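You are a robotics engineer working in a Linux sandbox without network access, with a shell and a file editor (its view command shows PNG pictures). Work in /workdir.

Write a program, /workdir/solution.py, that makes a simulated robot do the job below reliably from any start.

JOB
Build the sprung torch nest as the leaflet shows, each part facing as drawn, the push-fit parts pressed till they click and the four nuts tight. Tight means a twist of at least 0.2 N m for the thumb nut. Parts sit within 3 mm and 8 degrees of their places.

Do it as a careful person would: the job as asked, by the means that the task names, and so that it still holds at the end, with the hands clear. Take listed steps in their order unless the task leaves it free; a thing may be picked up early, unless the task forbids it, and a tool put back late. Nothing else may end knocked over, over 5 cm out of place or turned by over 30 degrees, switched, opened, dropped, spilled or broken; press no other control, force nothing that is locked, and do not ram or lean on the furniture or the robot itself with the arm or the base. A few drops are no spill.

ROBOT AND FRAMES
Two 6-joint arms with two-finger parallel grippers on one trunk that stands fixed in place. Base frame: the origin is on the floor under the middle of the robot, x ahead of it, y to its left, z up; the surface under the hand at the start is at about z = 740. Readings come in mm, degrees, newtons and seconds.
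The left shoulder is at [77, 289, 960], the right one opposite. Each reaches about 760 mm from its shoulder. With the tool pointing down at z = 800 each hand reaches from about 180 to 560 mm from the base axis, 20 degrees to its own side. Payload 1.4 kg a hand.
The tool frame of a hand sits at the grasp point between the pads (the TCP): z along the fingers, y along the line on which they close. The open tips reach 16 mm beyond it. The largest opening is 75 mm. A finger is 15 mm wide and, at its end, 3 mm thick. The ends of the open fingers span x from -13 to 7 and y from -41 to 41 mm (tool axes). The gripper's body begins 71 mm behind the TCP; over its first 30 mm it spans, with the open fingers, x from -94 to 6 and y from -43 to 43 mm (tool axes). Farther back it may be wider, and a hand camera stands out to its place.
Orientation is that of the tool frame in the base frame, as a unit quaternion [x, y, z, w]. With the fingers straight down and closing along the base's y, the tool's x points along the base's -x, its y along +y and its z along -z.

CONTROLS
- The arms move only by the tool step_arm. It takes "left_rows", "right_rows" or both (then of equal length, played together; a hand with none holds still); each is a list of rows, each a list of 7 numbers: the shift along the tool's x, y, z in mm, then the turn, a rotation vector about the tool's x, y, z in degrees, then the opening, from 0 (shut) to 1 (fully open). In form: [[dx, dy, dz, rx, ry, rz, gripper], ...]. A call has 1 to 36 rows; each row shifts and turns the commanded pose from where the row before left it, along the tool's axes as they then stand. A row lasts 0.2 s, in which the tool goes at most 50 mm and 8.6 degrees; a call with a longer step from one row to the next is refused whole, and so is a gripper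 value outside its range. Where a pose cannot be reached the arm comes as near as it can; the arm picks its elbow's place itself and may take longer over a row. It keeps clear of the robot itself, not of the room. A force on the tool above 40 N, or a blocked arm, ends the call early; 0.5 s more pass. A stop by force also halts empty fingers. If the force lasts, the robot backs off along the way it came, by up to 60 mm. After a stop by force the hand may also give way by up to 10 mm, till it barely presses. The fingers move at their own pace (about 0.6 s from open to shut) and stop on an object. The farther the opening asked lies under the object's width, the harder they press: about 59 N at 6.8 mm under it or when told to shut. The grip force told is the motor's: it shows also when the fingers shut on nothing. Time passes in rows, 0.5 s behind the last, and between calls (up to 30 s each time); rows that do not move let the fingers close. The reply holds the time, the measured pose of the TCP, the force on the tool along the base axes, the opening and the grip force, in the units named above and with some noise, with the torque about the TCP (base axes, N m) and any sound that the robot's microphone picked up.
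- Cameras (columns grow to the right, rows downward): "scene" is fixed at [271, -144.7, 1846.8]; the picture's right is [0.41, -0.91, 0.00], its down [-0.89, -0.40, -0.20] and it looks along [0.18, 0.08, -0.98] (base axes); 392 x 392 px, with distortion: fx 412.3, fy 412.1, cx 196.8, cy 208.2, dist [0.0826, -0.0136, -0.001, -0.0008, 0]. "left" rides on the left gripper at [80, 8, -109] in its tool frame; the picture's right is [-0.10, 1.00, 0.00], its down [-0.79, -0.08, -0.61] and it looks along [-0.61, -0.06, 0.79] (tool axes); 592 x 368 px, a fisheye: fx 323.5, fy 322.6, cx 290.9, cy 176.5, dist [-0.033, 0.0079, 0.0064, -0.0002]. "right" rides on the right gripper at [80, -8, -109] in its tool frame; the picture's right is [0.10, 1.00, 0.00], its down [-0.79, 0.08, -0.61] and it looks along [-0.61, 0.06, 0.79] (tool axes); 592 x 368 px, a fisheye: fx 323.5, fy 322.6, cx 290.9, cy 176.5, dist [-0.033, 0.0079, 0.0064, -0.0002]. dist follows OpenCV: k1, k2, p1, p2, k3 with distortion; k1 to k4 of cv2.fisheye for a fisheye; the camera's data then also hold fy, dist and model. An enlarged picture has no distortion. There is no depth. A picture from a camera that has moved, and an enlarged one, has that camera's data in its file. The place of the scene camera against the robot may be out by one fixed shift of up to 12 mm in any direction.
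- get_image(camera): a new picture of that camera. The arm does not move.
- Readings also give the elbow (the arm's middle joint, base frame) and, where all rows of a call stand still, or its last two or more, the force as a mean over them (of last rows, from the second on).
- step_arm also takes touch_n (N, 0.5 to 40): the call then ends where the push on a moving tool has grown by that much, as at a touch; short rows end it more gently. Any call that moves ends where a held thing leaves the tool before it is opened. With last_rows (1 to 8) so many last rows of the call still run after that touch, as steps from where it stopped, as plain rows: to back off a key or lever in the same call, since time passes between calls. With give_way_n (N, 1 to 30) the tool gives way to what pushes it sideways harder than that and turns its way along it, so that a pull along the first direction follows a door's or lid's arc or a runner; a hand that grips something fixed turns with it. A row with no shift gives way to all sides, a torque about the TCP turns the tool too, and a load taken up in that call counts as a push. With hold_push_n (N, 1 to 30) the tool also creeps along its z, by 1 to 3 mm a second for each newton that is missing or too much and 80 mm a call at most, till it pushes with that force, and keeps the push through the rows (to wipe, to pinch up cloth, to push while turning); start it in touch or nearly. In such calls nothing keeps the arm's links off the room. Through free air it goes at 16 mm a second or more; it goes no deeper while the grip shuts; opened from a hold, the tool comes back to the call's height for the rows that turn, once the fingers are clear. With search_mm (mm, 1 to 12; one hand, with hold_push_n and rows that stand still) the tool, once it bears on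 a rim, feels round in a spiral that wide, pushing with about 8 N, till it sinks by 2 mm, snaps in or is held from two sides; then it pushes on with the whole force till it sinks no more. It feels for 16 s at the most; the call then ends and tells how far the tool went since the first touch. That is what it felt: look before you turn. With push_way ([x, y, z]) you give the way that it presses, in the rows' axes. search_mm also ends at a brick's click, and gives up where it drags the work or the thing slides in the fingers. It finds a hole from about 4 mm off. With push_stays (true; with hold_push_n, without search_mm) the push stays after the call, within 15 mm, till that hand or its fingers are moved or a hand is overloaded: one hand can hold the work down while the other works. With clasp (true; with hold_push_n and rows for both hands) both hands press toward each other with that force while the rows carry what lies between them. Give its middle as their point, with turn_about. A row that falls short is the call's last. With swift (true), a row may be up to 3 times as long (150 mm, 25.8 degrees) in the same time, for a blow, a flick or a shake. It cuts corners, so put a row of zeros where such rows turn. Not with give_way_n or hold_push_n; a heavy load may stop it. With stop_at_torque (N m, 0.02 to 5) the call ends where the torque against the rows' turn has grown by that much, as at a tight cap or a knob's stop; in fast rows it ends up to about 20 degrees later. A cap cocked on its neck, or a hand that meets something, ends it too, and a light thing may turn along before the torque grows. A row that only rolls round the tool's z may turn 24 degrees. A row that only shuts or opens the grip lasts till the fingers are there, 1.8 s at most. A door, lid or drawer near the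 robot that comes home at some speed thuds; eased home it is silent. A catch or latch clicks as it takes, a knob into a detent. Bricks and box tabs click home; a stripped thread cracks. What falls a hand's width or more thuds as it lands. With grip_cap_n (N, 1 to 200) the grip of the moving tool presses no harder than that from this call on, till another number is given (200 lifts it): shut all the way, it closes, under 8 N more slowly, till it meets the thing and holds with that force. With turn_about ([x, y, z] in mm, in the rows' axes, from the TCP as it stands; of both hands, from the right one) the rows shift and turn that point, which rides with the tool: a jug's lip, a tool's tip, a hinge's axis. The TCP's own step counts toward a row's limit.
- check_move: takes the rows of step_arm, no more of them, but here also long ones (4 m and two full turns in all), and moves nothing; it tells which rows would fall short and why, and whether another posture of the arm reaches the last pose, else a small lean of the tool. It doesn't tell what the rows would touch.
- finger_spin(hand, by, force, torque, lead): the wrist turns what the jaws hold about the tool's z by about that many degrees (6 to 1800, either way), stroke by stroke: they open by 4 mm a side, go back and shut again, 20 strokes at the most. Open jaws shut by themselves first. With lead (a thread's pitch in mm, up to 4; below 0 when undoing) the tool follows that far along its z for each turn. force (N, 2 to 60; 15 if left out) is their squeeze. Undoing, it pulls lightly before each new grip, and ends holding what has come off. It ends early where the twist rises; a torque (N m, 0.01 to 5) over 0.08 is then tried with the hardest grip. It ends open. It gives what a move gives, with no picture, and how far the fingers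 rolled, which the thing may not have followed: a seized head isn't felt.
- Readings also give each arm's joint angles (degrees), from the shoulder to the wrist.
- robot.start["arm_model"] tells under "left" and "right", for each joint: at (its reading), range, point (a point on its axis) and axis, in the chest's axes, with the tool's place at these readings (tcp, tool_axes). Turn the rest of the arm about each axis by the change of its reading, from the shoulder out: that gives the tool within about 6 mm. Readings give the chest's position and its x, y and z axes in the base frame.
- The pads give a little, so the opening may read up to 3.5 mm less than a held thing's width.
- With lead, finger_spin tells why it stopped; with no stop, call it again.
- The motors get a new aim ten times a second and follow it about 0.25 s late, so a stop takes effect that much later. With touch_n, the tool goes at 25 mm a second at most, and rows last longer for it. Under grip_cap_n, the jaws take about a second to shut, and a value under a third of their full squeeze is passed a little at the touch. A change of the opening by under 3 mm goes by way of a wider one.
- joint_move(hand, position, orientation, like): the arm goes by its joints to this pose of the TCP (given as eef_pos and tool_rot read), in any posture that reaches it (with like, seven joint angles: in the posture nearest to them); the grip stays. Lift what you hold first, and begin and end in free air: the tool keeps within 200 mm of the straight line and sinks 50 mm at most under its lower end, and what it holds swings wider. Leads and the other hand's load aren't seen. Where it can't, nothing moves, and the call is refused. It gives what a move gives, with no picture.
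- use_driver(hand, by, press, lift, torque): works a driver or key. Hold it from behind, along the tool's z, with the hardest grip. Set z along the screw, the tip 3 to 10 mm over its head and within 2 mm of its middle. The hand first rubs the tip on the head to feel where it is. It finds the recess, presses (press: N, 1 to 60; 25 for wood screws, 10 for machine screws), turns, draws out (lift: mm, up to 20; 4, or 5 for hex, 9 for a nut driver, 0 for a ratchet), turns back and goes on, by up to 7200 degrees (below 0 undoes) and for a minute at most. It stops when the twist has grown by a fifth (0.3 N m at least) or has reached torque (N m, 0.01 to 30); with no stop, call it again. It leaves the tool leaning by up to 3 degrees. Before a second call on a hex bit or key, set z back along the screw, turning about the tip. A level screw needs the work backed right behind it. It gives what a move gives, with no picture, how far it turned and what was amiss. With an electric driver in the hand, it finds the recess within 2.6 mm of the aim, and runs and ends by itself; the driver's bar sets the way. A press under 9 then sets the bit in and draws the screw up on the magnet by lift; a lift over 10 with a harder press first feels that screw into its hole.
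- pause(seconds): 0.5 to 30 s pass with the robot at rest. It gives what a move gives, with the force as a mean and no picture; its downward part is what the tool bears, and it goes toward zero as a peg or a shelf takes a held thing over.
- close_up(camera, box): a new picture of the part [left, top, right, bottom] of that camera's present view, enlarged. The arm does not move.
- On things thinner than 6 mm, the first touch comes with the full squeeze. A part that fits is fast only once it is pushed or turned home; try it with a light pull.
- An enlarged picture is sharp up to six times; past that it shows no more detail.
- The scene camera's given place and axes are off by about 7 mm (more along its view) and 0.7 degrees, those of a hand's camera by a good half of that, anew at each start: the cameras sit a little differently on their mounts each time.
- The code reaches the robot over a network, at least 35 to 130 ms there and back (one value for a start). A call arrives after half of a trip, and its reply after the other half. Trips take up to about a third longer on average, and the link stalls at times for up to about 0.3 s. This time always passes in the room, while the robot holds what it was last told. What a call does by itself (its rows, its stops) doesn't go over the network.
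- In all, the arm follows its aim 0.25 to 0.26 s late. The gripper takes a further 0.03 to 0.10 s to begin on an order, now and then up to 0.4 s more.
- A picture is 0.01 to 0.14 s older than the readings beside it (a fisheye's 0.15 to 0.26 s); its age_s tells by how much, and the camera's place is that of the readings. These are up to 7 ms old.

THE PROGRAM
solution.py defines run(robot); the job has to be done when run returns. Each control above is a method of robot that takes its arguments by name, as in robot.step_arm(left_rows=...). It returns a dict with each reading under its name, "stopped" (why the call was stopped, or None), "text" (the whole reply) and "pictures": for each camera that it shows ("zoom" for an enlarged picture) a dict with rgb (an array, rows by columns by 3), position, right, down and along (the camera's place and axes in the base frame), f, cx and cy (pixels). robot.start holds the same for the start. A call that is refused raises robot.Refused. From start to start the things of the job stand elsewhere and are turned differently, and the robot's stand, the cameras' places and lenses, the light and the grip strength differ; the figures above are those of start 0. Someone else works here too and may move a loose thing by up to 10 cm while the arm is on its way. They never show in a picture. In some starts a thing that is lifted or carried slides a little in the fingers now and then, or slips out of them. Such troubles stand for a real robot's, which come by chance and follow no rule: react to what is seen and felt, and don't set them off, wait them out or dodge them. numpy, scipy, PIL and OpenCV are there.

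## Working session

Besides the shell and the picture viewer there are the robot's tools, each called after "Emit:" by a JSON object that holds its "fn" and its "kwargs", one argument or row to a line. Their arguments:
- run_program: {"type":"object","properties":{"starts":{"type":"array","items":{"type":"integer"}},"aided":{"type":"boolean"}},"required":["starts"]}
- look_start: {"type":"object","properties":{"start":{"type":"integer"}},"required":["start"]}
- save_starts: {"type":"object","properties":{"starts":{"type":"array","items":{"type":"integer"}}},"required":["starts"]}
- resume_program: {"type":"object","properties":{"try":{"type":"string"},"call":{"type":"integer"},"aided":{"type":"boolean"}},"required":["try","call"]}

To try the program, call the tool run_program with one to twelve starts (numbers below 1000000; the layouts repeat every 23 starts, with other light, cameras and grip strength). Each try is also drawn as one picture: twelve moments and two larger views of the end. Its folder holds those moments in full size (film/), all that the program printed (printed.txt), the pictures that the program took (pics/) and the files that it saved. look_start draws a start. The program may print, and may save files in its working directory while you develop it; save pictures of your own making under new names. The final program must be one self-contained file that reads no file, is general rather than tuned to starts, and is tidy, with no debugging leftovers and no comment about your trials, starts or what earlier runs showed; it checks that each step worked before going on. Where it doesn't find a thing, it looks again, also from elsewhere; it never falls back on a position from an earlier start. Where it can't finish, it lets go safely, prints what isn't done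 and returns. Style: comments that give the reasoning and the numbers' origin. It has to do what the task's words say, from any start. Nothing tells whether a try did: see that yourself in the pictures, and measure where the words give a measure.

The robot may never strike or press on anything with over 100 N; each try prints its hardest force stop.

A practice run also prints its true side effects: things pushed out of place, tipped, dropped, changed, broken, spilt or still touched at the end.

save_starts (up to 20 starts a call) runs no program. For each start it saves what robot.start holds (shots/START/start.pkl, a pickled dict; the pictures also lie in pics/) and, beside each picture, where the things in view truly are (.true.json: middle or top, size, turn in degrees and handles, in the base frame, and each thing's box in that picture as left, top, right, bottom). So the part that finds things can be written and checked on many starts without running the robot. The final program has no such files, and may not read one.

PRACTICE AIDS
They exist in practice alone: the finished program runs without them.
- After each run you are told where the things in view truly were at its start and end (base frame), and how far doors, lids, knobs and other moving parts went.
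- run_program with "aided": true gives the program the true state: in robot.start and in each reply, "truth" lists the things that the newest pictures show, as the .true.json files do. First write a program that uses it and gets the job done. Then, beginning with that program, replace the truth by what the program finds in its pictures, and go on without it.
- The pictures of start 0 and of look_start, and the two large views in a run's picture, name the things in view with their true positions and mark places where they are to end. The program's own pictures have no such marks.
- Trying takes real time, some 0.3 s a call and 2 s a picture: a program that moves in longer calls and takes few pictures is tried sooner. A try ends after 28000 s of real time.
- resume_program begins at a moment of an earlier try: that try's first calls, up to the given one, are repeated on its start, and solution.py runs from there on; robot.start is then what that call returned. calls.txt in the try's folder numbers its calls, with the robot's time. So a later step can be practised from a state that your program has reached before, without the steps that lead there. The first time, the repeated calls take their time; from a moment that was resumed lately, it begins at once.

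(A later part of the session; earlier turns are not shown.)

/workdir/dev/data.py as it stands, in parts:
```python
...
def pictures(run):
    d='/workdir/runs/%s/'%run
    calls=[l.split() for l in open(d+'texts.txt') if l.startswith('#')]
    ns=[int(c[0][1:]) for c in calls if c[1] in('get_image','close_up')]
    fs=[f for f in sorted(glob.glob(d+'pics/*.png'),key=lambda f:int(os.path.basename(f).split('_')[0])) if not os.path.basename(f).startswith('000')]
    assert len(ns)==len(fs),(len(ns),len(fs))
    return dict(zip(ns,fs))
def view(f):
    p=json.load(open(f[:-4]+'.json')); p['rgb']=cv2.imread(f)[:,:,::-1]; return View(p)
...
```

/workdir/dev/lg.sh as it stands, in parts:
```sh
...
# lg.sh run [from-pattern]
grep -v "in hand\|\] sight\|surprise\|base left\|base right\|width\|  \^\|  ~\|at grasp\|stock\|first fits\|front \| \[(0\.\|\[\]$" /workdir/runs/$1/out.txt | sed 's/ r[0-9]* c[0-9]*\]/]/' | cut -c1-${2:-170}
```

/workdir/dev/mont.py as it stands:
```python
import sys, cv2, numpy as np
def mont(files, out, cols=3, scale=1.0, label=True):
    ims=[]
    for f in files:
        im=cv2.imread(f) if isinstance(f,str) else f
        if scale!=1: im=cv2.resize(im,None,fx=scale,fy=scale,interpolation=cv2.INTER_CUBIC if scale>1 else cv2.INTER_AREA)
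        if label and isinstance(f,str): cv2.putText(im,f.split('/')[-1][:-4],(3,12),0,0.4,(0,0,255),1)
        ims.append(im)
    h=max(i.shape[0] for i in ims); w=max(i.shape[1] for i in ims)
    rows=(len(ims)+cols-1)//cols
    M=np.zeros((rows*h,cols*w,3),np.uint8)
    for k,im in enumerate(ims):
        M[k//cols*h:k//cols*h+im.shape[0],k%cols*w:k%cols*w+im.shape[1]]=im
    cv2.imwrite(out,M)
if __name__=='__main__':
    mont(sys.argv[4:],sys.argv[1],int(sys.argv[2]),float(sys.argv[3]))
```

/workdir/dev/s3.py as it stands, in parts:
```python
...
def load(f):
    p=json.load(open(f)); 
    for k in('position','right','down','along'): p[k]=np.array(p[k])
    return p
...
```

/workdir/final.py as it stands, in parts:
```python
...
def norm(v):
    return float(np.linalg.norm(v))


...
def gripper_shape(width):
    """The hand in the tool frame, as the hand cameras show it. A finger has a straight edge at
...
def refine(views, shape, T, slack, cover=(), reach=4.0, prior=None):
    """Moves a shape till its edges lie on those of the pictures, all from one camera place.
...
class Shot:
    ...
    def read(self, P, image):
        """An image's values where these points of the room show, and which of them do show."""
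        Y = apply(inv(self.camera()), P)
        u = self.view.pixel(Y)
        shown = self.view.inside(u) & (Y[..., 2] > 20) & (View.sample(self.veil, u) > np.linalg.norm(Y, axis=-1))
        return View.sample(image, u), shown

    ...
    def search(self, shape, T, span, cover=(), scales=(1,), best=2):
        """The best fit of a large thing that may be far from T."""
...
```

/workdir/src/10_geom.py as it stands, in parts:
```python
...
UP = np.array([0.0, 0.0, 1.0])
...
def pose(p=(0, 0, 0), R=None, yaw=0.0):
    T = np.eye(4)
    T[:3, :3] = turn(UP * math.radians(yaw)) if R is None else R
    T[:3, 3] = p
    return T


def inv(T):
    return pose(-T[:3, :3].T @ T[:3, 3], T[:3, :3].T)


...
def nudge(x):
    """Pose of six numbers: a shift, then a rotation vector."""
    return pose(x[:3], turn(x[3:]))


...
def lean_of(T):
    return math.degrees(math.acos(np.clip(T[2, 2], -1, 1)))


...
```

```bash
cd /workdir; cat src/25_parts.py; cd dev; cat > t48.py <<'E'
import re,glob,collections
C=collections.defaultdict(list)
for d in sorted(glob.glob('/workdir/runs/05[26]_start*')+glob.glob('/workdir/runs/04[24]_start*')):
    n=0
    for l in open(d+'/out.txt'):
        if ' width ' in l: n=0
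        if '  seen' in l: n+=1
        m=re.search(r'SEATED (.*?) \[',l)
        if m: C[m[1]].append(n)
        if 'does not go on' in l: C['FAIL '+d[14:]].append(l.split(':')[0][17:])
for k,v in C.items(): print(k,sorted(v)[-12:],len(v))
E
python3 t48.py
```

```text
# ---------------------------------------------------------------- the kit

# Sizes in mm, measured on enlarged pictures of the parts. A part's frame lies in the middle of its
# underside, with the nest's axes: x to the right as seen from the front label, y to the back.
DECK, POST_TOP, PIN_TOP, POCKET_TOP = 17.7, 78.0, 29.7, 24.65
POSTS, PINS = rect(86, 34), [(-52, 0), (52, 0)]
SPRING_LENGTH, PLATE_THICKNESS, TUBE_TOP = 30.0, 8.0, 112.0
PLATE_WEIGHT = 4.3                  # N: 160 cubic cm of aluminium; the other parts weigh too little to matter


def socket(s, hx, hy, floor, top):
    """Adds a bright oblong wall that stands on a dark floor."""
    s.block(-hx, hx, -hy, hy, floor, top).loop(rect(hx, hy), top, weight=1.5)
    for x, y in rect(hx, hy):
        s.line((x, y, floor), (x, y, top))
    return s.loop(rect(hx, hy), floor, tone=1, inward=(0, 0, 1))


def base_shape():
    outline = rect(109.7, 51.7)             # 220 by 104 with rounded edges, on feet
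    s = Shape().block(-109.7, 109.7, -51.7, 51.7, 1.7, DECK - 0.4).loop(outline, DECK - 0.4, trim=3)
    s.loop(outline, 1.7, tone=-1, inward=(0, 0, 1), trim=3, weight=0.5)
    for x, y in outline:
        s.line((x, y, 1.7), (x, y, DECK), trim=2, weight=0.5)
    for x, y in POSTS:                      # the thread begins at 59.5
        s.drum(4, DECK, 60, x, y).drum(3.85, 60, POST_TOP - 2.5, x, y, weight=0.5).circle(2.96, POST_TOP, x, y, weight=3)
        s.circle(4, DECK, x, y).circle(3.9, 59.5, x, y, weight=2)
    for x, y in PINS:
        s.drum(3, DECK, PIN_TOP - 1.2, x, y).circle(2.2, PIN_TOP, x, y).circle(3, DECK, x, y)
    return socket(s, 17.27, 10.32, DECK, POCKET_TOP)


def plate_shape():
    t = PLATE_THICKNESS
    s = Shape().block(-100, -22, -48, 48, 0, t).block(22, 100, -48, 48, 0, t).block(-22, 22, -26, 26, 0, t)
    half = [(-100, -48), (-22, -48), (-22, -26), (22, -26), (22, -48), (100, -48)]
    rim = half + [(-x, -y) for x, y in half]
    s.loop(rim, t, trim=3, weight=0.7).loop(rim, 0, trim=3, weight=0.5)
    for x, y in POSTS:
        s.circle(6.3, t, x, y, weight=0.5)
    for x, r, top in ((-52, 16.64, 21), (52, 22.45, 15.05)):
        s.drum(r, t, top - 1.6, x).circle(r - 0.8, top, x, tone=1).circle(r, t, x, tone=1)
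    return socket(s, 16.8, 23.35, t, 13.95)


def switch_shape():
    s = Shape().casing(14, 7, 18).roller(3.12, 11, 26, -3, 3, weight=2)
    return s.block(-14, 9, -2.5, 2.5, 21.5, 22.6).loop(rect(11.5, 2.5, -2.5), 22.6)


def sensor_shape():
    return Shape().casing(13.5, 20.3, 16.8).roller(4.8, 0, 11.5, -28.7, -20.3).circle(1.87, 17.6, -8.95, -15.2, weight=2)


def buffer_shape():
    return Shape().drum(9, 0.6, 23.8).circle(8, 25, weight=0.7).circle(9, 1).circle(3.2, 25, weight=2)


def spring_shape():
    s = Shape().drum(9.5, 0, SPRING_LENGTH, weight=0.3).circle(9.5, 0.3)
    return s.circle(9.45, SPRING_LENGTH).circle(4.8, SPRING_LENGTH, weight=2)


def bush_shape():
    s = Shape().drum(11, 8, 15.2).drum(5.95, 1.2, 8, weight=0.5)
    return s.circle(10.5, 16).circle(11, 8).circle(4.22, 15.55).circle(4.8, 0, weight=0.5)


def nut_shape():
    s = Shape().drum(13.2, 6, 14.3).drum(8, 0.3, 5.4)
    return s.circle(12.46, 15).circle(12.9, 5.4).circle(8, 0).circle(4.36, 15, weight=2)


def ring_shape():
    return Shape().sleeve(22.6, 28, 18).circle(28, 18).circle(28, 0).circle(24.47, 18).circle(22.8, 1.4, weight=0.5)


def tube_shape():
    return Shape().sleeve(17.6, 20.9, TUBE_TOP, weight=0.5).circle(20.9, TUBE_TOP).circle(20.9, 0).circle(17.6, TUBE_TOP)


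# The first eleven tilts suit any carry. The others go with a grasp high up on the part, which only
# fetches it from far out or from behind the nest, where a degree decides whether the camera clears.
TILTS = np.array([-10, 0, 10, 18, 25, 30, 35, 40, 45, 50, 53, 35, 38, 41, 44, 47, 50, 52, 54, 56, 60, 70, 80])
FETCH = np.arange(len(TILTS))[:, None] > 10
HEADINGS = np.arange(0, 360, 10)
PINCH = np.array([2.0, 0, 13])          # this point of the tool lies on a held part's axis


def grasp(low, heading, tilt):
    """The tool's pose in a part's frame, with the lowest corner of a fingertip at the height low."""
    R = attitude(heading, tilt)
    drop = -((np.array([[7, 0, 16], [-6.5, 0, 16]]) - PINCH) @ R.T)[:, 2].min()
    return pose(UP * (low + drop) - R @ PINCH, R)


class Kind:
    """A sort of part.
    hue: its colour's direction from the bench's in degrees (see likeness), None for white.
    spots, level: where the leaflet puts it, in the base's frame.
    depth: how far above that level it first meets its post or socket.
    width: between the pads; one number for a round part, else two, for a grasp across its x and its y.
    lows: how far the fingertips stay above its underside, to clear the socket's rim, and when fetching.
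    leeway: how much lower they may be and still clear that rim, and how much higher and still hold.
    faced: whether the leaflet says which way it faces."""

    def __init__(self, name, shape, hue, spots, level, depth, width, lows, leeway, faced=False, clicks=False):
        self.name, self.shape, self.hue, self.depth = name, shape, hue, depth
        self.leeway, self.faced, self.clicks = leeway, faced, clicks
        self.seats = [pose((x, y, level)) for x, y in spots]
        self.round = np.isscalar(width)
        self.widths = np.array([width if self.round else np.nan if h % 90 else width[int(h % 180 == 0)] for h in HEADINGS], float)
        self.unsure = np.zeros(len(HEADINGS))       # a cost for the headings of grasps that hold less well
        self.grasps = np.array([[grasp(lows[int(fetch)], h, t) for h in HEADINGS] for t, fetch in zip(TILTS, FETCH[:, 0])])
        skin = np.vstack(shape.skins)
        self.radius, self.height = np.hypot(skin[:, 0], skin[:, 1]).max(), skin[:, 2].max()


MIDDLE, RESTING = [(0, 0)], DECK + SPRING_LENGTH
UPPER_DECK = RESTING + PLATE_THICKNESS
BASE = base_shape()
SWITCH = Kind("limit switch", switch_shape(), -155, MIDDLE, DECK, POCKET_TOP - DECK, (28, 14), (11, 12.5), (3.5, 2.5), faced=True, clicks=True)
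BUFFER = Kind("stop buffer", buffer_shape(), -50, PINS, DECK, PIN_TOP - DECK, 18, (8, 17), (6, 8), clicks=True)
RED = Kind("red spring", spring_shape(), 0, [p for p in POSTS if p[0] < 0], DECK, POST_TOP - DECK, 19, (10, 22), (6, 8))
BLUE = Kind("blue spring", spring_shape(), 115, [p for p in POSTS if p[0] > 0], DECK, POST_TOP - DECK, 19, (10, 22), (6, 8))
PLATE = Kind("plate", plate_shape(), None, MIDDLE, RESTING, POST_TOP - RESTING, (33.4, 52), (8.3, 8.3), (3, 1), faced=True)
PLATE.grasps[:, HEADINGS % 180 == 0, 2, 3] -= 4            # lengthwise, the pads hold its waist and not its socket
BUSH = Kind("guide bush", bush_shape(), None, POSTS, RESTING, POST_TOP - RESTING, 22, (9.3, 10.5), (2, 1))
NUT = Kind("thumb nut", nut_shape(), -73, POSTS, POST_TOP - 6, 6, 26, (6, 9.5), (4.5, 2.5))       # as it sits before the thread takes it
SENSOR = Kind("sensor", sensor_shape(), -83, MIDDLE, UPPER_DECK, 6, (27, 49), (10.5, 12), (4, 2), faced=True, clicks=True)
SENSOR.grasps[:, HEADINGS % 180 == 0, 1, 3] -= 4.2         # lengthwise, one pad bears on the connector's end
for box, spare in ((SWITCH, (3, 7)), (SENSOR, (7, 12))):    # to fetch a box, it does to pinch its near end
    box.grasps[..., :3, 3] += unit(box.grasps[..., :3, 0] * [1, 1, 0]) * (FETCH * np.where(HEADINGS % 180, *spare))[..., None]
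SENSOR.unsure = PLATE.unsure = 3 * (HEADINGS % 180 == 0)
RING = Kind("ring", ring_shape(), 174, [(52, 0)], UPPER_DECK, 7, 56, (8, 12), (5, 4), clicks=True)
# Held at half height, the tube's foot shows in the picture.
TUBE = Kind("tube", tube_shape(), None, [(-52, 0)], UPPER_DECK, 13, 42, (52, 80), (8, 8), faced=True, clicks=True)
LEAFLET = [SWITCH, BUFFER, RED, BLUE, PLATE, BUSH, NUT, SENSOR, RING, TUBE]      # the order of its steps
POCKET = Kind("base's pocket", socket(Shape(), 17.27, 10.32, 0, 7), None, MIDDLE, DECK, 7, (34.5, 20.6), (3, 3), (3, 1))    # a handle for the base
NUT_HOME, PITCH = RESTING + 16, 1.25         # the nut ends on its bush; M8 thread
limit switch [2, 2, 2, 2, 2, 2, 2, 2, 2, 3, 3, 3] 42
stop buffer [2, 2, 2, 2, 2, 3, 3, 3, 3, 4, 4, 7] 84
red spring [2, 2, 2, 2, 3, 3, 3, 3, 3, 3, 3, 5] 82
blue spring [2, 2, 2, 2, 2, 2, 3, 3, 3, 3, 4, 4] 82
plate [6, 6, 6, 7, 7, 7, 7, 7, 7, 7, 7, 7] 36
guide bush [3, 3, 3, 3, 3, 3, 3, 3, 4, 4, 5, 8] 144
thumb nut [2, 2, 2, 2, 2, 2, 3, 3, 3, 3, 4, 4] 134
sensor [2, 2, 2, 2, 2, 2, 2, 2, 2, 3, 3, 6] 29
ring [2, 2, 2, 2, 2, 2, 2, 2, 2, 2, 2, 3] 29
tube [3, 3, 3, 3, 3, 3, 3, 3, 3, 3, 3, 3] 30
FAIL 056_start112 ['thumb nut', 'thumb nut', 'thumb nut', 'thumb nut', 'thumb nut', 'thumb nut', 'thumb nut', 'thumb nut'] 8
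```

```bash
cd /workdir/runs; for d in 041_start27 042_start50 044_start17 052_start65 056_start107 056_start114; do echo "== $d"; awk '/leg plate/{l=$0} /at grasp/{g=$0} / width /{if(l){print l; print g; print $0; l=""; p=1}} /in hand plate/{if(p){print; p=0}} /left the tool/{print; p=0} /SEATED plate/{print; exit}' $d/out.txt | sed 's/np.float64//g; s/ r[0-9]* c[0-9]*//' | cut -c1-150 | head -24; done
```

```text
== 041_start27
[188 388s] leg plate left [300.  50.] (620,238) h2 t30 q[-7 60 52 39 -4 -8] (299,55) h-80 t30 q[-41  24 120  13  20  36]
[196 407s]   at grasp [ 0.5  1.1  0.7 -0.2  0.1 -0.1] [-0.08  1.05 -0.86]
[197 409s]   width 33.1 33.4
Trouble with the plate: stopped in row 36 (left hand): the held thing left the tool; the commanded pose is now the measured one
[222 456s] leg plate right last (302,49) h100 t30 q[ 50  38  95  28 -23 -46] (563,-64) h-7 t30 q[28 57 46 52 16 30]
[227 472s]   at grasp [ 1.2  0.  -0.4 -0.   0.2  0.3] [ 0.19 -1.23 -0.3 ]
[228 473s]   width 33.0 33.4
[233 483s] in hand plate 0.69 [-0.1  1.1 -0.3  0.8  0.2  0.1]
[244 502s]   SEATED plate [-0.7 -0.2 -1.2 -0.2  0.1  0.3] []
== 042_start50
Trouble with the limit switch: stopped in row 15 (right hand): the held thing left the tool; the commanded pose is now the measured one
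[267 530s] leg plate left [300.  50.] (620,238) h2 t30 q[-7 60 52 39 -3 -7] (299,55) h-80 t30 q[-40  24 120  13  20  36]
[277 549s]   at grasp [-0.7 -0.5 -0.5  0.  -0.2  0.1] [ 0.45 -0.47  0.83]
[279 552s]   width 32.9 ((33.4), (33.4))
Trouble with the plate: stopped in row 22 (left hand): the held thing left the tool; the commanded pose is now the measured one
[311 613s] leg plate left [300.  50.] (438,80) h-49 t10 q[-30  49  71  52   4  19] (300,50) h-100 t10 q[-48  32 101  41   9  52]
[318 639s]   at grasp [-0.2  0.9 -0.8  0.   0.1  0.2] [0.7  0.62 0.82]
[320 643s]   width 33.0 ((33.4), (33.4))
Trouble with the plate: stopped in row 9 (left hand): the held thing left the tool; the commanded pose is now the measured one
[353 704s] leg plate left [300.  50.] (441,79) h-51 t10 q[-30  49  70  52   5  21] (300,50) h-100 t10 q[-48  32 101  41   9  52]
[360 728s]   at grasp [-0.9  0.7 -0.3 -0.1 -0.3  0.3] [ 1.12 -0.27  0.44]
[362 731s]   width 33.2 ((33.4), (33.4))
[365 737s] in hand plate 0.61 [ 0.  -0.3 -0.7  0.4  0.3 -0.3]
[368 741s] leg plate right last (298,47) h80 t30 q[ 53  35 101  18 -14 -25] (563,-66) h-7 t30 q[28 57 47 52 16 30]
[375 757s]   at grasp [-0.6 -0.4 -0.3 -0.1 -0.2 -0.2] [0.42 0.36 0.61]
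[377 760s]   width 33.0 ((33.4), (33.4))
Trouble with the plate: stopped in row 11 (right hand): the held thing left the tool; the commanded pose is now the measured one
[411 827s] leg plate right last (295,51) h79 t30 q[ 53  35 101  18 -13 -23] (564,-66) h-7 t30 q[27 57 47 52 16 30]
[417 849s]   at grasp [-1.4 -0.2 -0.   0.  -0.2 -0.1] [0.43 1.22 0.76]
[419 852s]   width 33.0 ((33.4), (33.4))
[424 861s] in hand plate 0.67 [-0.3 -0.4 -0.9  0.4  0.4 -0.2]
[438 884s]   SEATED plate [ 0.7  0.5 -1.  -0.  -0.4 -0.2] []
== 044_start17
[381 713s] leg plate left [300.  75.] (645,217) h-4 t25 q[-10  69  31  51  -4  -2] (298,72) h60 t25 q[ -52   32  101   54  -25 -110]
[391 733s]   at grasp [-1.5 -0.5  0.5 -0.1 -0.7 -0.2] [-0.52  1.67  0.24]
[393 736s]   width 32.9 ((33.4), (33.4))
[397 749s] in hand plate 0.81 [-0.  -0.6 -1.4 -0.4  0.1  0.1]
[430 798s] leg plate right last (292,76) h60 t50 q[ 55  37 116 -19  -3  -7] (642,-78) h-5 t50 q[25 65 40 32 23 17]
[445 818s]   at grasp [-0.7  2.1  0.1 -0.2 -1.   1.6] [2.25 0.69 0.66]
[447 822s]   width 33.1 ((33.4), (33.4))
Trouble with the plate: stopped in row 24 (right hand): the held thing left the tool; the commanded pose is now the measured one
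== 052_start65
[319 589s] leg plate left [375. 175.] (647,175) h0 t35 q[-14  65  43  37  -8 -11] (370,178) h-30 t35 q[-21  20 131  -6   5   9]
[325 601s]   at grasp [-1.2  0.6 -0.2  0.  -0.2  0.1] [0.56 0.93 0.87]
[327 604s]   width 32.9 ((33.4), (33.4))
Trouble with the plate: stopped in row 10 (left hand): the held thing left the tool; the commanded pose is now the measured one
[368 686s] leg plate left [375. 175.] (647,174) h-0 t35 q[-14  66  43  37  -8 -10] (370,178) h-30 t35 q[-21  20 131  -6   5   9]
[377 702s]   at grasp [-0.  -1.4 -0.4 -0.   0.1  0.1] [-1.36 -0.22  0.29]
[379 705s]   width 32.9 ((33.4), (33.4))
[383 716s] in hand plate 0.72 [-0.1 -0.2 -1.4 -0.3  0.3  0.2]
[386 720s] leg plate left last (368,170) h60 t35 q[-34  33 104  46 -35 -94] (571,-11) h-9 t35 q[-35  63  37  47 -15 -20]
[392 732s]   at grasp [ 1.   0.2 -0.4 -0.3 -0.1 -0.2] [ 0.26 -0.98 -0.26]
[394 735s]   width 51.4 ((52.0), (52.0))
[399 745s] in hand plate 0.56 [-0.2 -0.  -0.4 -0.2  0.3  0.3]
== 056_start107
[319 635s] leg plate left [325.  75.] (653,115) h-0 t35 q[-20  66  42  35 -12 -16] (321,71) h40 t35 q[-55  31 105  42 -36 -95]
[326 651s]   at grasp [-1.1 -1.5  0.3 -0.  -0.4 -0.2] [-1.54  1.17  0.44]
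[328 654s]   width 33.0 ((33.4), (33.4))
[332 666s] in hand plate 0.77 [-0.  -0.3 -2.  -0.7  0.2  0.2]
[338 679s] leg plate right last (318,78) h40 t30 q[56 41 88 27  7 14] (553,-109) h-0 t30 q[23 53 55 49 11 21]
[351 694s]   at grasp [-2.   1.1  0.4 -0.2 -0.6  0.1] [1.1  2.   0.71]
[353 697s]   width 33.2 ((33.4), (33.4))
Trouble with the plate: stopped in row 19 (right hand): the held thing left the tool; the commanded pose is now the measured one
== 056_start114
[222 418s] leg plate left last (661,205) h-1 t40 q[-10  65  47  30  -9 -10] (544,-59) h-0 t40 q[-41  65  34  50 -28 -36]
[232 437s]   at grasp [-1.4  0.2  0.2 -0.  -0.1 -0. ] [0.16 1.23 0.79]
[234 439s]   width 33.2 ((33.4), (33.4))
Trouble with the plate: stopped in row 10 (left hand): the held thing left the tool; the commanded pose is now the measured one
[265 493s] leg plate left last (664,207) h-1 t40 q[-10  65  46  30  -9 -10] (543,-59) h-0 t40 q[-41  65  34  50 -28 -36]
[272 515s]   at grasp [ 0.3 -0.7 -0.6  0.2  0.2 -0.1] [-0.79 -0.64  0.25]
[274 518s]   width 32.9 ((33.4), (33.4))
Trouble with the plate: stopped in row 9 (left hand): the held thing left the tool; the commanded pose is now the measured one
[305 571s] leg plate left last (659,207) h-1 t40 q[-10  64  49  29  -9 -10] (543,-60) h-1 t40 q[-41  65  33  50 -28 -36]
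[315 595s]   at grasp [-1.4 -1.9  1.   0.2 -0.4 -0. ] [-1.98  1.81  0.22]
[317 598s]   width 32.7 ((33.4), (33.4))
[322 607s] in hand plate 0.67 [-0.   0.  -1.2 -0.5  0.1  0.2]
[349 643s]   SEATED plate [ 0.7 -2.1 -1.2  0.4 -0.6 -0.6] []
```

```bash
cd /workdir/dev; cat > t49.py <<'E'
import re,glob,collections,numpy as np
for d in sorted(glob.glob('/workdir/runs/05[26]_start*')+glob.glob('/workdir/runs/04[124]_start*')):
    first=False; big=[]; pl=[]; leg=None
    try: L=open(d+'/out.txt').read().split('\n')
    except: continue
    ff=re.findall(r'finger_force: (\S+)',open(d+'/texts.txt').read()); ff=np.array([float(x) for x in ff]); 
    for l in L:
        if 'leg plate' in l: leg=re.search(r' t(\S+) q',l)[1]
        if ' width ' in l: first=True; w=float(l.split('width')[1].split()[0])
        m=re.search(r'in hand (.*?) (\S+) \[(.*)\]',l)
        if 'at grasp' in l or 'leg' in l: first=False
        if m and first:
            v=np.array([float(x) for x in m[3].split()]); first=False
            if np.linalg.norm(v[:3])>3.2: big.append('%s %.0f,%.0f'%(m[1][-6:],v[0:2].dot(v[0:2])**.5,v[2]))
            if m[1]=='plate': pl.append('t%s w%.1f z%.1f'%(leg,w,v[2]))
        if 'left the tool' in l: big.append('OUT '+l.split(':')[0][-6:]); pl+=['t%s w%.1f OUT'%(leg,w)]*('plate' in l); first=False
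    print(d[14:],int(d.split('start')[1])%23,'grip %.0f'%np.percentile(ff,95),pl,big)
E
python3 t49.py
```

```text
041_start23 0 grip 59 ['t40 w32.8 z-1.6', 't30 w33.0 z-1.1'] ['e bush 5,-0']
041_start24 1 grip 51 ['t35 w32.5 z-2.3', 't25 w32.9 z-0.7'] ['tube 5,-1']
041_start25 2 grip 50 ['t50 w32.7 z-2.5', 't35 w32.7 z-0.9'] ['switch 3,3']
041_start26 3 grip 50 ['t40 w33.1 z-1.2', 't25 w33.2 z-1.3'] []
041_start27 4 grip 55 ['t30 w33.1 OUT', 't30 w33.0 z-0.3'] ['OUT  plate']
041_start28 5 grip 53 ['t30 w32.8 z-1.5', 't30 w32.9 z-1.6'] ['sensor 2,3']
041_start29 6 grip 57 ['t35 w32.9 z-1.9', 't10 w33.0 z-0.8', 't10 w33.0 z-0.8'] []
041_start30 7 grip 51 ['t40 w32.7 z-0.6'] []
041_start31 8 grip 52 ['t40 w33.0 z-0.8', 't25 w32.9 z-1.7'] []
041_start32 9 grip 59 ['t45 w33.0 z-1.4', 't30 w33.0 z-1.9'] []
041_start33 10 grip 0 [] []
041_start34 11 grip 55 ['t35 w32.9 z-1.4'] []
042_start46 0 grip 59 ['t40 w32.9 z-0.2', 't30 w32.8 z-1.2'] []
042_start47 1 grip 51 ['t35 w32.8 z-1.8', 't25 w33.0 z-0.7'] []
042_start48 2 grip 50 ['t50 w33.0 z-2.2', 't35 w33.0 z-1.4'] ['sensor 4,1']
042_start49 3 grip 50 ['t40 w33.1 z-1.0', 't25 w32.9 z-1.0'] []
042_start50 4 grip 55 ['t30 w32.9 OUT', 't10 w33.0 OUT', 't10 w33.2 z-0.7', 't30 w33.0 OUT', 't30 w33.0 z-0.9'] ['OUT switch', 'OUT  plate', 'OUT  plate', 'OUT  plate']
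042_start51 5 grip 53 ['t30 w33.2 z-0.4', 't25 w33.3 z-1.3'] []
042_start52 6 grip 57 ['t35 w32.8 z-1.1', 't25 w33.2 z-1.1'] []
042_start53 7 grip 51 ['t40 w33.1 z-0.4', 't18 w32.8 z-1.1'] []
042_start54 8 grip 52 ['t40 w32.8 z-0.9', 't25 w33.0 z-0.2'] []
042_start55 9 grip 59 ['t45 w32.8 z-1.5', 't30 w32.6 z-1.2'] []
042_start56 10 grip 53 ['t35 w33.2 z-1.6'] []
042_start57 11 grip 55 ['t35 w32.8 z-1.5'] []
044_start12 12 grip 57 ['t35 w32.9 z-1.7'] []
044_start13 13 grip 55 [] []
044_start14 14 grip 0 [] []
044_start15 15 grip 51 ['t35 w32.8 z-2.0', 't30 w33.1 z-0.4'] []
044_start16 16 grip 50 ['t30 w33.0 z-1.7', 't25 w32.9 z-0.5', 't10 w33.0 z-0.7', 't0 w33.2 z-0.6'] []
044_start17 17 grip 54 ['t25 w32.9 z-1.4', 't50 w33.1 OUT'] ['OUT  plate']
044_start18 18 grip 58 ['t40 w32.8 z-1.9', 't30 w32.9 z-1.6'] []
044_start19 19 grip 55 [] []
044_start20 20 grip 60 ['t35 w33.0 z-2.1'] []
044_start21 21 grip 0 [] []
044_start22 22 grip 57 ['t40 w32.9 z-0.3'] []
052_start58 12 grip 57 ['t40 w32.8 z-1.5'] []
052_start59 13 grip 55 ['t25 w51.6 z-1.5', 't30 w33.0 z-0.6'] ['sensor 3,-1']
052_start60 14 grip 0 [] []
052_start61 15 grip 51 ['t35 w33.0 z-2.1', 't30 w32.6 z-0.7'] []
052_start62 16 grip 50 ['t30 w32.7 z-1.3', 't25 w51.6 z-0.9'] []
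052_start63 17 grip 54 ['t50 w33.0 z-2.0'] []
052_start64 18 grip 58 ['t40 w32.7 z-2.0', 't30 w32.8 z-2.1'] []
052_start65 19 grip 55 ['t35 w32.9 OUT', 't35 w32.9 z-1.4', 't35 w51.4 z-0.4'] ['OUT  plate']
052_start66 20 grip 60 ['t35 w32.9 z-2.1'] []
052_start67 21 grip 56 ['t40 w33.2 z-0.3', 't35 w32.7 z-0.9'] []
052_start68 22 grip 57 ['t40 w32.9 z-0.8'] []
056_start105 13 grip 55 ['t18 w51.4 z-0.1', 't25 w33.2 z-0.8'] ['spring 1,-8']
056_start107 15 grip 51 ['t35 w33.0 z-2.0', 't30 w33.2 OUT'] ['OUT  plate']
056_start108 16 grip 50 ['t30 w32.8 z-0.9', 't25 w51.5 z-0.6'] []
056_start110 18 grip 58 ['t40 w32.9 z-2.2', 't45 w32.9 z-0.2', 't25 w32.9 z-1.6'] []
056_start112 20 grip 60 ['t35 w32.7 z-0.5'] ['OUT mb nut']
056_start113 21 grip 56 ['t40 w32.8 z-0.2', 't35 w32.8 z-0.8'] []
056_start114 22 grip 57 ['t40 w33.2 OUT', 't40 w32.9 OUT', 't40 w32.7 z-1.2'] ['switch 1,-4', 'OUT  plate', 'OUT  plate']
056_start58 12 grip 57 ['t40 w32.9 z-2.0'] []
056_start60 14 grip 55 ['t40 w33.0 z-0.2', 't30 w32.9 z-0.3'] []
056_start63 17 grip 54 [] []
056_start65 19 grip 55 ['t35 w33.0 z-1.2', 't35 w51.5 z-0.4'] []
056_start70 1 grip 51 ['t35 w33.0 z-1.6', 't25 w33.4 z-0.6'] []
```

```bash
cd /workdir; grep -n "locate plate\|leg plate\|Trouble" runs/056_start107/out.txt | sed -n 3,20p | cut -c1-190; grep -n "locate plate\|leg plate\|Trouble with the pl" runs/044_start17/out.txt | sed -n 1,20p | cut -c1-190; ls runs/056_start107/dbg | grep locate.jpg | tail -12 | head -4;  ls runs/044_start17/dbg | grep locate.jpg | tail -8; ls runs/056_start107/*.pkl runs/056_start63/*.pkl; sed -n 1,30p dev/t40.py
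```

```text
224:[319 635s r665 c79] leg plate left [325.  75.] (653,115) h-0 t35 q[-20  66  42  35 -12 -16] (321,71) h40 t35 q[-55  31 105  42 -36 -95]
225:[322 646s r671 c79] locate plate [0.76 0.55 0.36 0.31 0.3 ] [ 0.09  0.74 -1.6 ] z -1.6 yaw -90 lean 0.4
231:[335 670s r690 c80] leg plate right last (319,69) h40 t30 q[55 41 90 25  7 13] (553,-109) h-0 t30 q[23 53 55 49 11 21]
232:[338 679s r696 c80] locate plate [0.77 0.77 0.39 0.36 0.3 ] [-1.41  8.97  5.8 ] z 5.8 yaw -50 lean 0.9
233:[338 679s r696 c81] leg plate right last (318,78) h40 t30 q[56 41 88 27  7 14] (553,-109) h-0 t30 q[23 53 55 49 11 21]
234:[339 679s r698 c81] locate plate [0.76 0.77 0.76 0.32 0.26] [-0.02 -0.05 -0.02] z 5.8 yaw -50 lean 0.9
244:Trouble with the plate: stopped in row 19 (right hand): the held thing left the tool; the commanded pose is now the measured one
254:[411 810s r803 c91] leg plate right last (426,-24) h23 t30 q[37 43 87 27  6 12] (554,-109) h-0 t30 q[23 53 55 50 11 20]
255:[413 817s r807 c91] locate plate [0.28 0.2  0.24 0.19 0.26] [ 0.01  1.63 12.05] z 12.1 yaw -67 lean 2.3
256:Trouble with the plate: the plate is not where it should be
266:[470 926s r891 c100] leg plate right last (428,-27) h23 t30 q[37 43 87 27  6 12] (554,-108) h-0 t30 q[23 53 54 50 11 20]
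267:[472 933s r897 c100] locate plate [0.22 0.21 0.27 0.21 0.2 ] [ 2.92 10.75  3.28] z 3.3 yaw -68 lean 0.3
268:Trouble with the plate: the plate is not where it should be
278:[529 1042s r998 c109] leg plate right [300.  25.] (432,-25) h23 t10 q[35 58 52 65  2 12] (300,25) h60 t10 q[52 45 78 52 -2 -8]
279:[531 1049s r1004 c109] locate plate [0.33 0.34 0.33 0.31 0.24] [-4.85  2.36 11.2 ] z 11.2 yaw -67 lean 0.3
280:Trouble with the plate: the plate is not where it should be
290:[588 1158s r1132 c119] leg plate left [300.  25.] (432,-25) h23 t10 q[-42  57  55  61 -10 -64] (300,25) h50 t10 q[ -50   33  100   45  -11 -100]
291:[591 1170s r1142 c119] locate plate [0.32 0.3  0.3  0.34 0.3 ] [-5.72 -2.73 13.28] z 13.3 yaw -67 lean 2.0
286:[381 713s r1057 c120] leg plate left [300.  75.] (645,217) h-4 t25 q[-10  69  31  51  -4  -2] (298,72) h60 t25 q[ -52   32  101   54  -25 -110]
287:[384 725s r1067 c120] locate plate [0.74] [-3.5  -1.39 -2.04] z -2.0 yaw -94 lean 0.3
295:[400 753s r1103 c121] leg plate right last (295,66) h60 t50 q[ 54  35 117 -19  -4  -8] (642,-78) h-5 t50 q[25 65 40 32 23 17]
296:[403 764s r1114 c122] locate plate [0.71] [-2.88 10.21 -4.22] z -4.2 yaw -29 lean 1.0
297:[403 764s r1114 c122] leg plate right last (292,76) h61 t50 q[ 55  36 116 -19  -3  -7] (642,-78) h-5 t50 q[25 65 40 32 23 17]
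298:[405 767s r1117 c122] locate plate [0.71] [ 0.08 -0.46 -0.1 ] z -4.3 yaw -30 lean 1.1
313:Trouble with the plate: the fingers do not come to the plate
314:[430 798s r1155 c124] leg plate right last (292,76) h60 t50 q[ 55  37 116 -19  -3  -7] (642,-78) h-5 t50 q[25 65 40 32 23 17]
315:[432 804s r1161 c124] locate plate [0.68] [0.43 0.01 0.57] z -5.2 yaw -29 lean 1.1
325:Trouble with the plate: stopped in row 24 (right hand): the held thing left the tool; the commanded pose is now the measured one
334:[480 890s r1271 c139] leg plate right last (538,30) h19 t50 q[37 57 69  9 14  8] (640,-75) h-4 t50 q[26 65 41 32 23 17]
335:[482 908s r1282 c140] locate plate [0.23] [-0.95  4.52  6.29] z 6.3 yaw -69 lean 0.8
336:Trouble with the plate: the plate is not where it should be
345:[513 971s r1358 c157] leg plate right last (537,32) h20 t50 q[37 58 68  9 14  8] (641,-77) h-5 t50 q[26 65 40 32 24 17]
346:[515 991s r1371 c157] locate plate [0.24] [1.12 2.03 5.45] z 5.5 yaw -70 lean 0.2
347:Trouble with the plate: the plate is not where it should be
356:[546 1055s r1449 c175] leg plate right last (537,31) h20 t50 q[37 57 69  9 14  8] (641,-75) h-5 t50 q[26 66 40 32 23 17]
357:[548 1076s r1462 c175] locate plate [0.22] [0.8  2.52 6.85] z 6.9 yaw -71 lean 1.6
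358:Trouble with the plate: the plate is not where it should be
367:[579 1138s r1528 c189] leg plate left [525.  25.] (540,32) h20 t30 q[-35  60  49  49 -26 -47] (520,26) h-10 t30 q[-35  52  67  30 -14 -18]
0322_locate.jpg
0338_locate.jpg
0339_locate.jpg
0413_locate.jpg
0403_locate.jpg
0405_locate.jpg
0432_locate.jpg
0482_locate.jpg
0515_locate.jpg
0548_locate.jpg
0582_locate.jpg
0615_locate.jpg
runs/056_start107/ck_0022_survey.pkl
runs/056_start107/ck_0097_limit_switch.pkl
runs/056_start107/ck_0117_stop_buffer.pkl
runs/056_start107/ck_0187_stop_buffer.pkl
runs/056_start107/ck_0211_red_spring.pkl
runs/056_start107/ck_0252_red_spring.pkl
runs/056_start107/ck_0292_blue_spring.pkl
runs/056_start107/ck_0319_blue_spring.pkl
runs/056_start63/ck_0022_survey.pkl
from harness import *
def ld(run,which='survey'):
    return load(sorted(glob.glob('/workdir/runs/%s/ck_*%s.pkl'%(run,which)))[0],None)
if __name__=='__main__':
    job=ld('052_start65'); a=job.arms[1]; print(a.links.foot,a.links.lengths,a.links.tcp)
    rs=np.arange(600,860,1.0)
    for z in (12,25,59,87,100,125):
        out=[]
        for t in (40,50,56,60,65,70,80,90):
            R=attitude(0,t); Ts=np.array([pose(np.r_[a.links.foot[0]+r,a.links.foot[1],TABLE+z]-R@PINCH,R) for r in rs])
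            ok=Links.room(a.links.solve(Ts))>2; out.append(rs[ok].max() if ok.any() else 0)
        print(z,out)
    for run in sorted(glob.glob('/workdir/runs/052_*')+glob.glob('/workdir/runs/042_*')):
        run=run.split('/')[-1]; job=ld(run); b=job.bench
        far=sorted(((round(float(b.outreach(t.T[:3,3]))),t.kind.name,t) for t in b.things),key=lambda x:-x[0])[:3]
        print(run,[(r,n,round(float(b.hardship(t)),1)) for r,n,t in far],'tube',b.loose(TUBE)[0].T[:2,3], 'shift',job.belief.x[9:12],job.belief.x[33:36])
```

```bash
cd /workdir; ls runs/056_start107/dbg | tail -18 | tr '\n' ' '; cat dev/data.py; python3 dev/mont.py v/a.png 2 1.4 runs/056_start107/dbg/0413_locate.jpg runs/056_start107/dbg/0531_locate.jpg runs/044_start17/dbg/0482_locate.jpg runs/044_start17/dbg/0582_locate.jpg
```

```text
0413_locate.jpg 0413_locate.pkl 0472_locate.jpg 0472_locate.pkl 0531_locate.jpg 0531_locate.pkl 0591_locate.jpg 0591_locate.pkl 0650_locate.jpg 0650_locate.pkl 0710_locate.jpg 0710_locate.pkl 0769_locate.jpg 0769_locate.pkl 0829_locate.jpg 0829_locate.pkl 0888_locate.jpg 0888_locate.pkl from core import *
import json
def pictures(run):
    d='/workdir/runs/%s/'%run
    calls=[l.split() for l in open(d+'texts.txt') if l.startswith('#')]
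    ns=[int(c[0][1:]) for c in calls if c[1] in('get_image','close_up')]
    fs=[f for f in sorted(glob.glob(d+'pics/*.png'),key=lambda f:int(os.path.basename(f).split('_')[0])) if not os.path.basename(f).startswith('000')]
    assert len(ns)==len(fs),(len(ns),len(fs))
    return dict(zip(ns,fs))
def view(f):
    p=json.load(open(f[:-4]+'.json')); p['rgb']=cv2.imread(f)[:,:,::-1]; return View(p)
KIND={k.name:k for k in LEAFLET}
def sights(run):
    P=pictures(run); out=[]
    for f in sorted(glob.glob('/workdir/runs/%s/dbg/*_sight.pkl'%run)):
        n=int(os.path.basename(f)[:4]); s=pickle.load(open(f,'rb')); h=f.replace('_sight','_hand')
        h=pickle.load(open(h,'rb')) if os.path.exists(h) else None
        out.append(dict(run=run,n=n,whole=view(P[n-1]),zoom=view(P[n]),B=s['T'],hand=h,s=s))
    return out
def cover_of(d,held=True):
    h=d['hand']; return [(gripper_shape(h['width']),inv(h['mount']))]+([(KIND[h['kind']].shape,h['T'])] if held else [])
```

View /workdir/v/a.png

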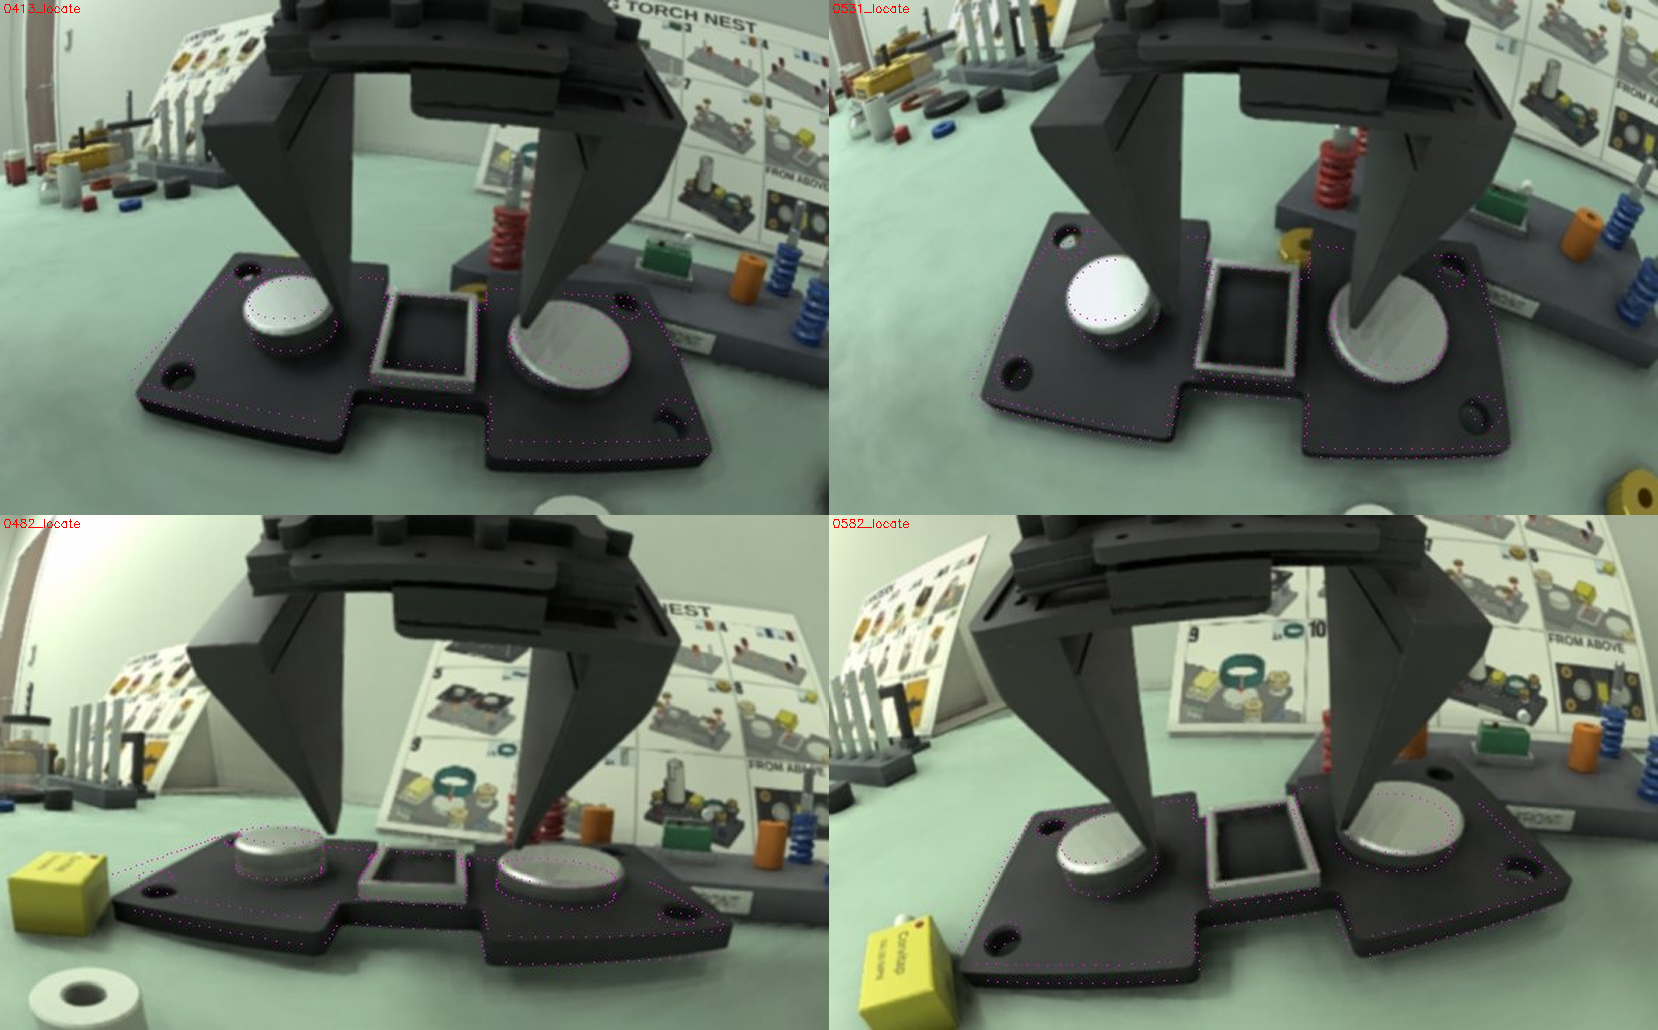

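```bash
cd /workdir/dev; cat > t50.py <<'E'
from data import *
import time
ims=[]
for run,lo in(('056_start107',400),('044_start17',470)):
    P=pictures(run)
    for f in sorted(glob.glob('/workdir/runs/%s/dbg/*_locate.pkl'%run)):
        n=int(os.path.basename(f)[:4])
        if n<lo: continue
        d=pickle.load(open(f,'rb')); v=view(P[n]); cover=[(gripper_shape(d['width']),inv(d['mount']))]
        t=time.time(); fit=Fit(d['T']); out=[]
        for rnd in range(2):
            fits=[refine([v],PLATE.shape,fit.T@pose(UP*12)@nudge(np.r_[0,0,0,np.radians([a,b,0])])@pose(-UP*12),[15,15,15,12,12,10],cover,10) for a,b in ((0,0),(8,0),(-8,0),(0,6),(0,-6))]
            fit=max(fits,key=lambda f:f.share); out.append(np.array([f.share for f in fits]))
        W=d['C']@fit.T
        print(run,n,*out,W[:3,3],round(lean_of(W),1),round(time.time()-t,1))
E
python3 t50.py; cat ../src/10_geom.py | sed -n 20,80p
```

```text
056_start107 413 [0.3  0.74 0.27 0.28 0.31] [0.74 0.73 0.73 0.26 0.28] [431.55 -19.8  752.19] 12.3 0.3
056_start107 472 [0.3  0.4  0.14 0.23 0.25] [0.74 0.36 0.75 0.26 0.3 ] [431.19 -19.51 752.34] 12.3 0.3
056_start107 531 [0.69 0.69 0.34 0.31 0.32] [0.69 0.69 0.69 0.69 0.69] [430.24 -21.14 751.34] 12.1 0.3
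056_start107 591 [0.39 0.48 0.28 0.36 0.32] [0.71 0.72 0.72 0.35 0.41] [432.83 -25.18 750.51] 12.0 0.3
056_start107 650 [0.29 0.7  0.2  0.22 0.2 ] [0.7  0.26 0.29 0.24 0.27] [432.43 -18.72 752.65] 12.4 0.3
056_start107 710 [0.38 0.72 0.34 0.39 0.26] [0.71 0.72 0.72 0.27 0.3 ] [432.81 -25.31 750.64] 12.2 0.3
056_start107 769 [0.27 0.33 0.27 0.21 0.21] [0.36 0.28 0.25 0.27 0.29] [434.47 -14.74 746.91] 12.1 0.3
056_start107 829 [0.26 0.74 0.23 0.2  0.28] [0.74 0.35 0.74 0.28 0.26] [431.32 -21.66 750.96] 11.7 0.3
056_start107 888 [0.67 0.68 0.34 0.36 0.33] [0.67 0.67 0.67 0.67 0.65] [427.68 -17.35 751.13] 11.9 0.3
    """Rotation matrix of a rotation vector in radians."""
    return cv2.Rodrigues(np.asarray(v, float))[0]


def unturn(R):
    """Rotation vector in radians of a rotation matrix."""
    return Rotation.from_matrix(R[:3, :3]).as_rotvec()


def pose(p=(0, 0, 0), R=None, yaw=0.0):
    T = np.eye(4)
    T[:3, :3] = turn(UP * math.radians(yaw)) if R is None else R
    T[:3, 3] = p
    return T


def inv(T):
    return pose(-T[:3, :3].T @ T[:3, 3], T[:3, :3].T)


def apply(T, P):
    return np.asarray(P, float) @ T[:3, :3].T + T[:3, 3]


def nudge(x):
    """Pose of six numbers: a shift, then a rotation vector."""
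    return pose(x[:3], turn(x[3:]))


def six(T):
    return np.r_[T[:3, 3], unturn(T)]


def shifted(T, d):
    return pose(T[:3, 3] + d, T[:3, :3])


def yaw_of(T):
    return math.degrees(math.atan2(T[1, 0], T[0, 0]))


def lean_of(T):
    return math.degrees(math.acos(np.clip(T[2, 2], -1, 1)))


def wrap(a, period=360.0):
    return (a + period / 2) % period - period / 2


def unit(v):
    return v / np.maximum(np.linalg.norm(v, axis=-1, keepdims=True), 1e-9)


def norm(v):
    return float(np.linalg.norm(v))


def attitude(heading, tilt):
    """Tool axes with the closing line level: the camera looks toward heading, and the
    fingers swing from straight down by tilt toward that heading (degrees)."""
    return turn(UP * math.radians(heading)) @ turn([0, -math.radians(tilt), 0]) @ np.diag([-1.0, 1, -1])Traceback (most recent call last):
  File "/workdir/dev/t50.py", line 5, in <module>
    P=pictures(run)
  File "/workdir/dev/data.py", line 8, in pictures
    assert len(ns)==len(fs),(len(ns),len(fs))
           ^^^^^^^^^^^^^^^^
AssertionError: (229, 0)
```

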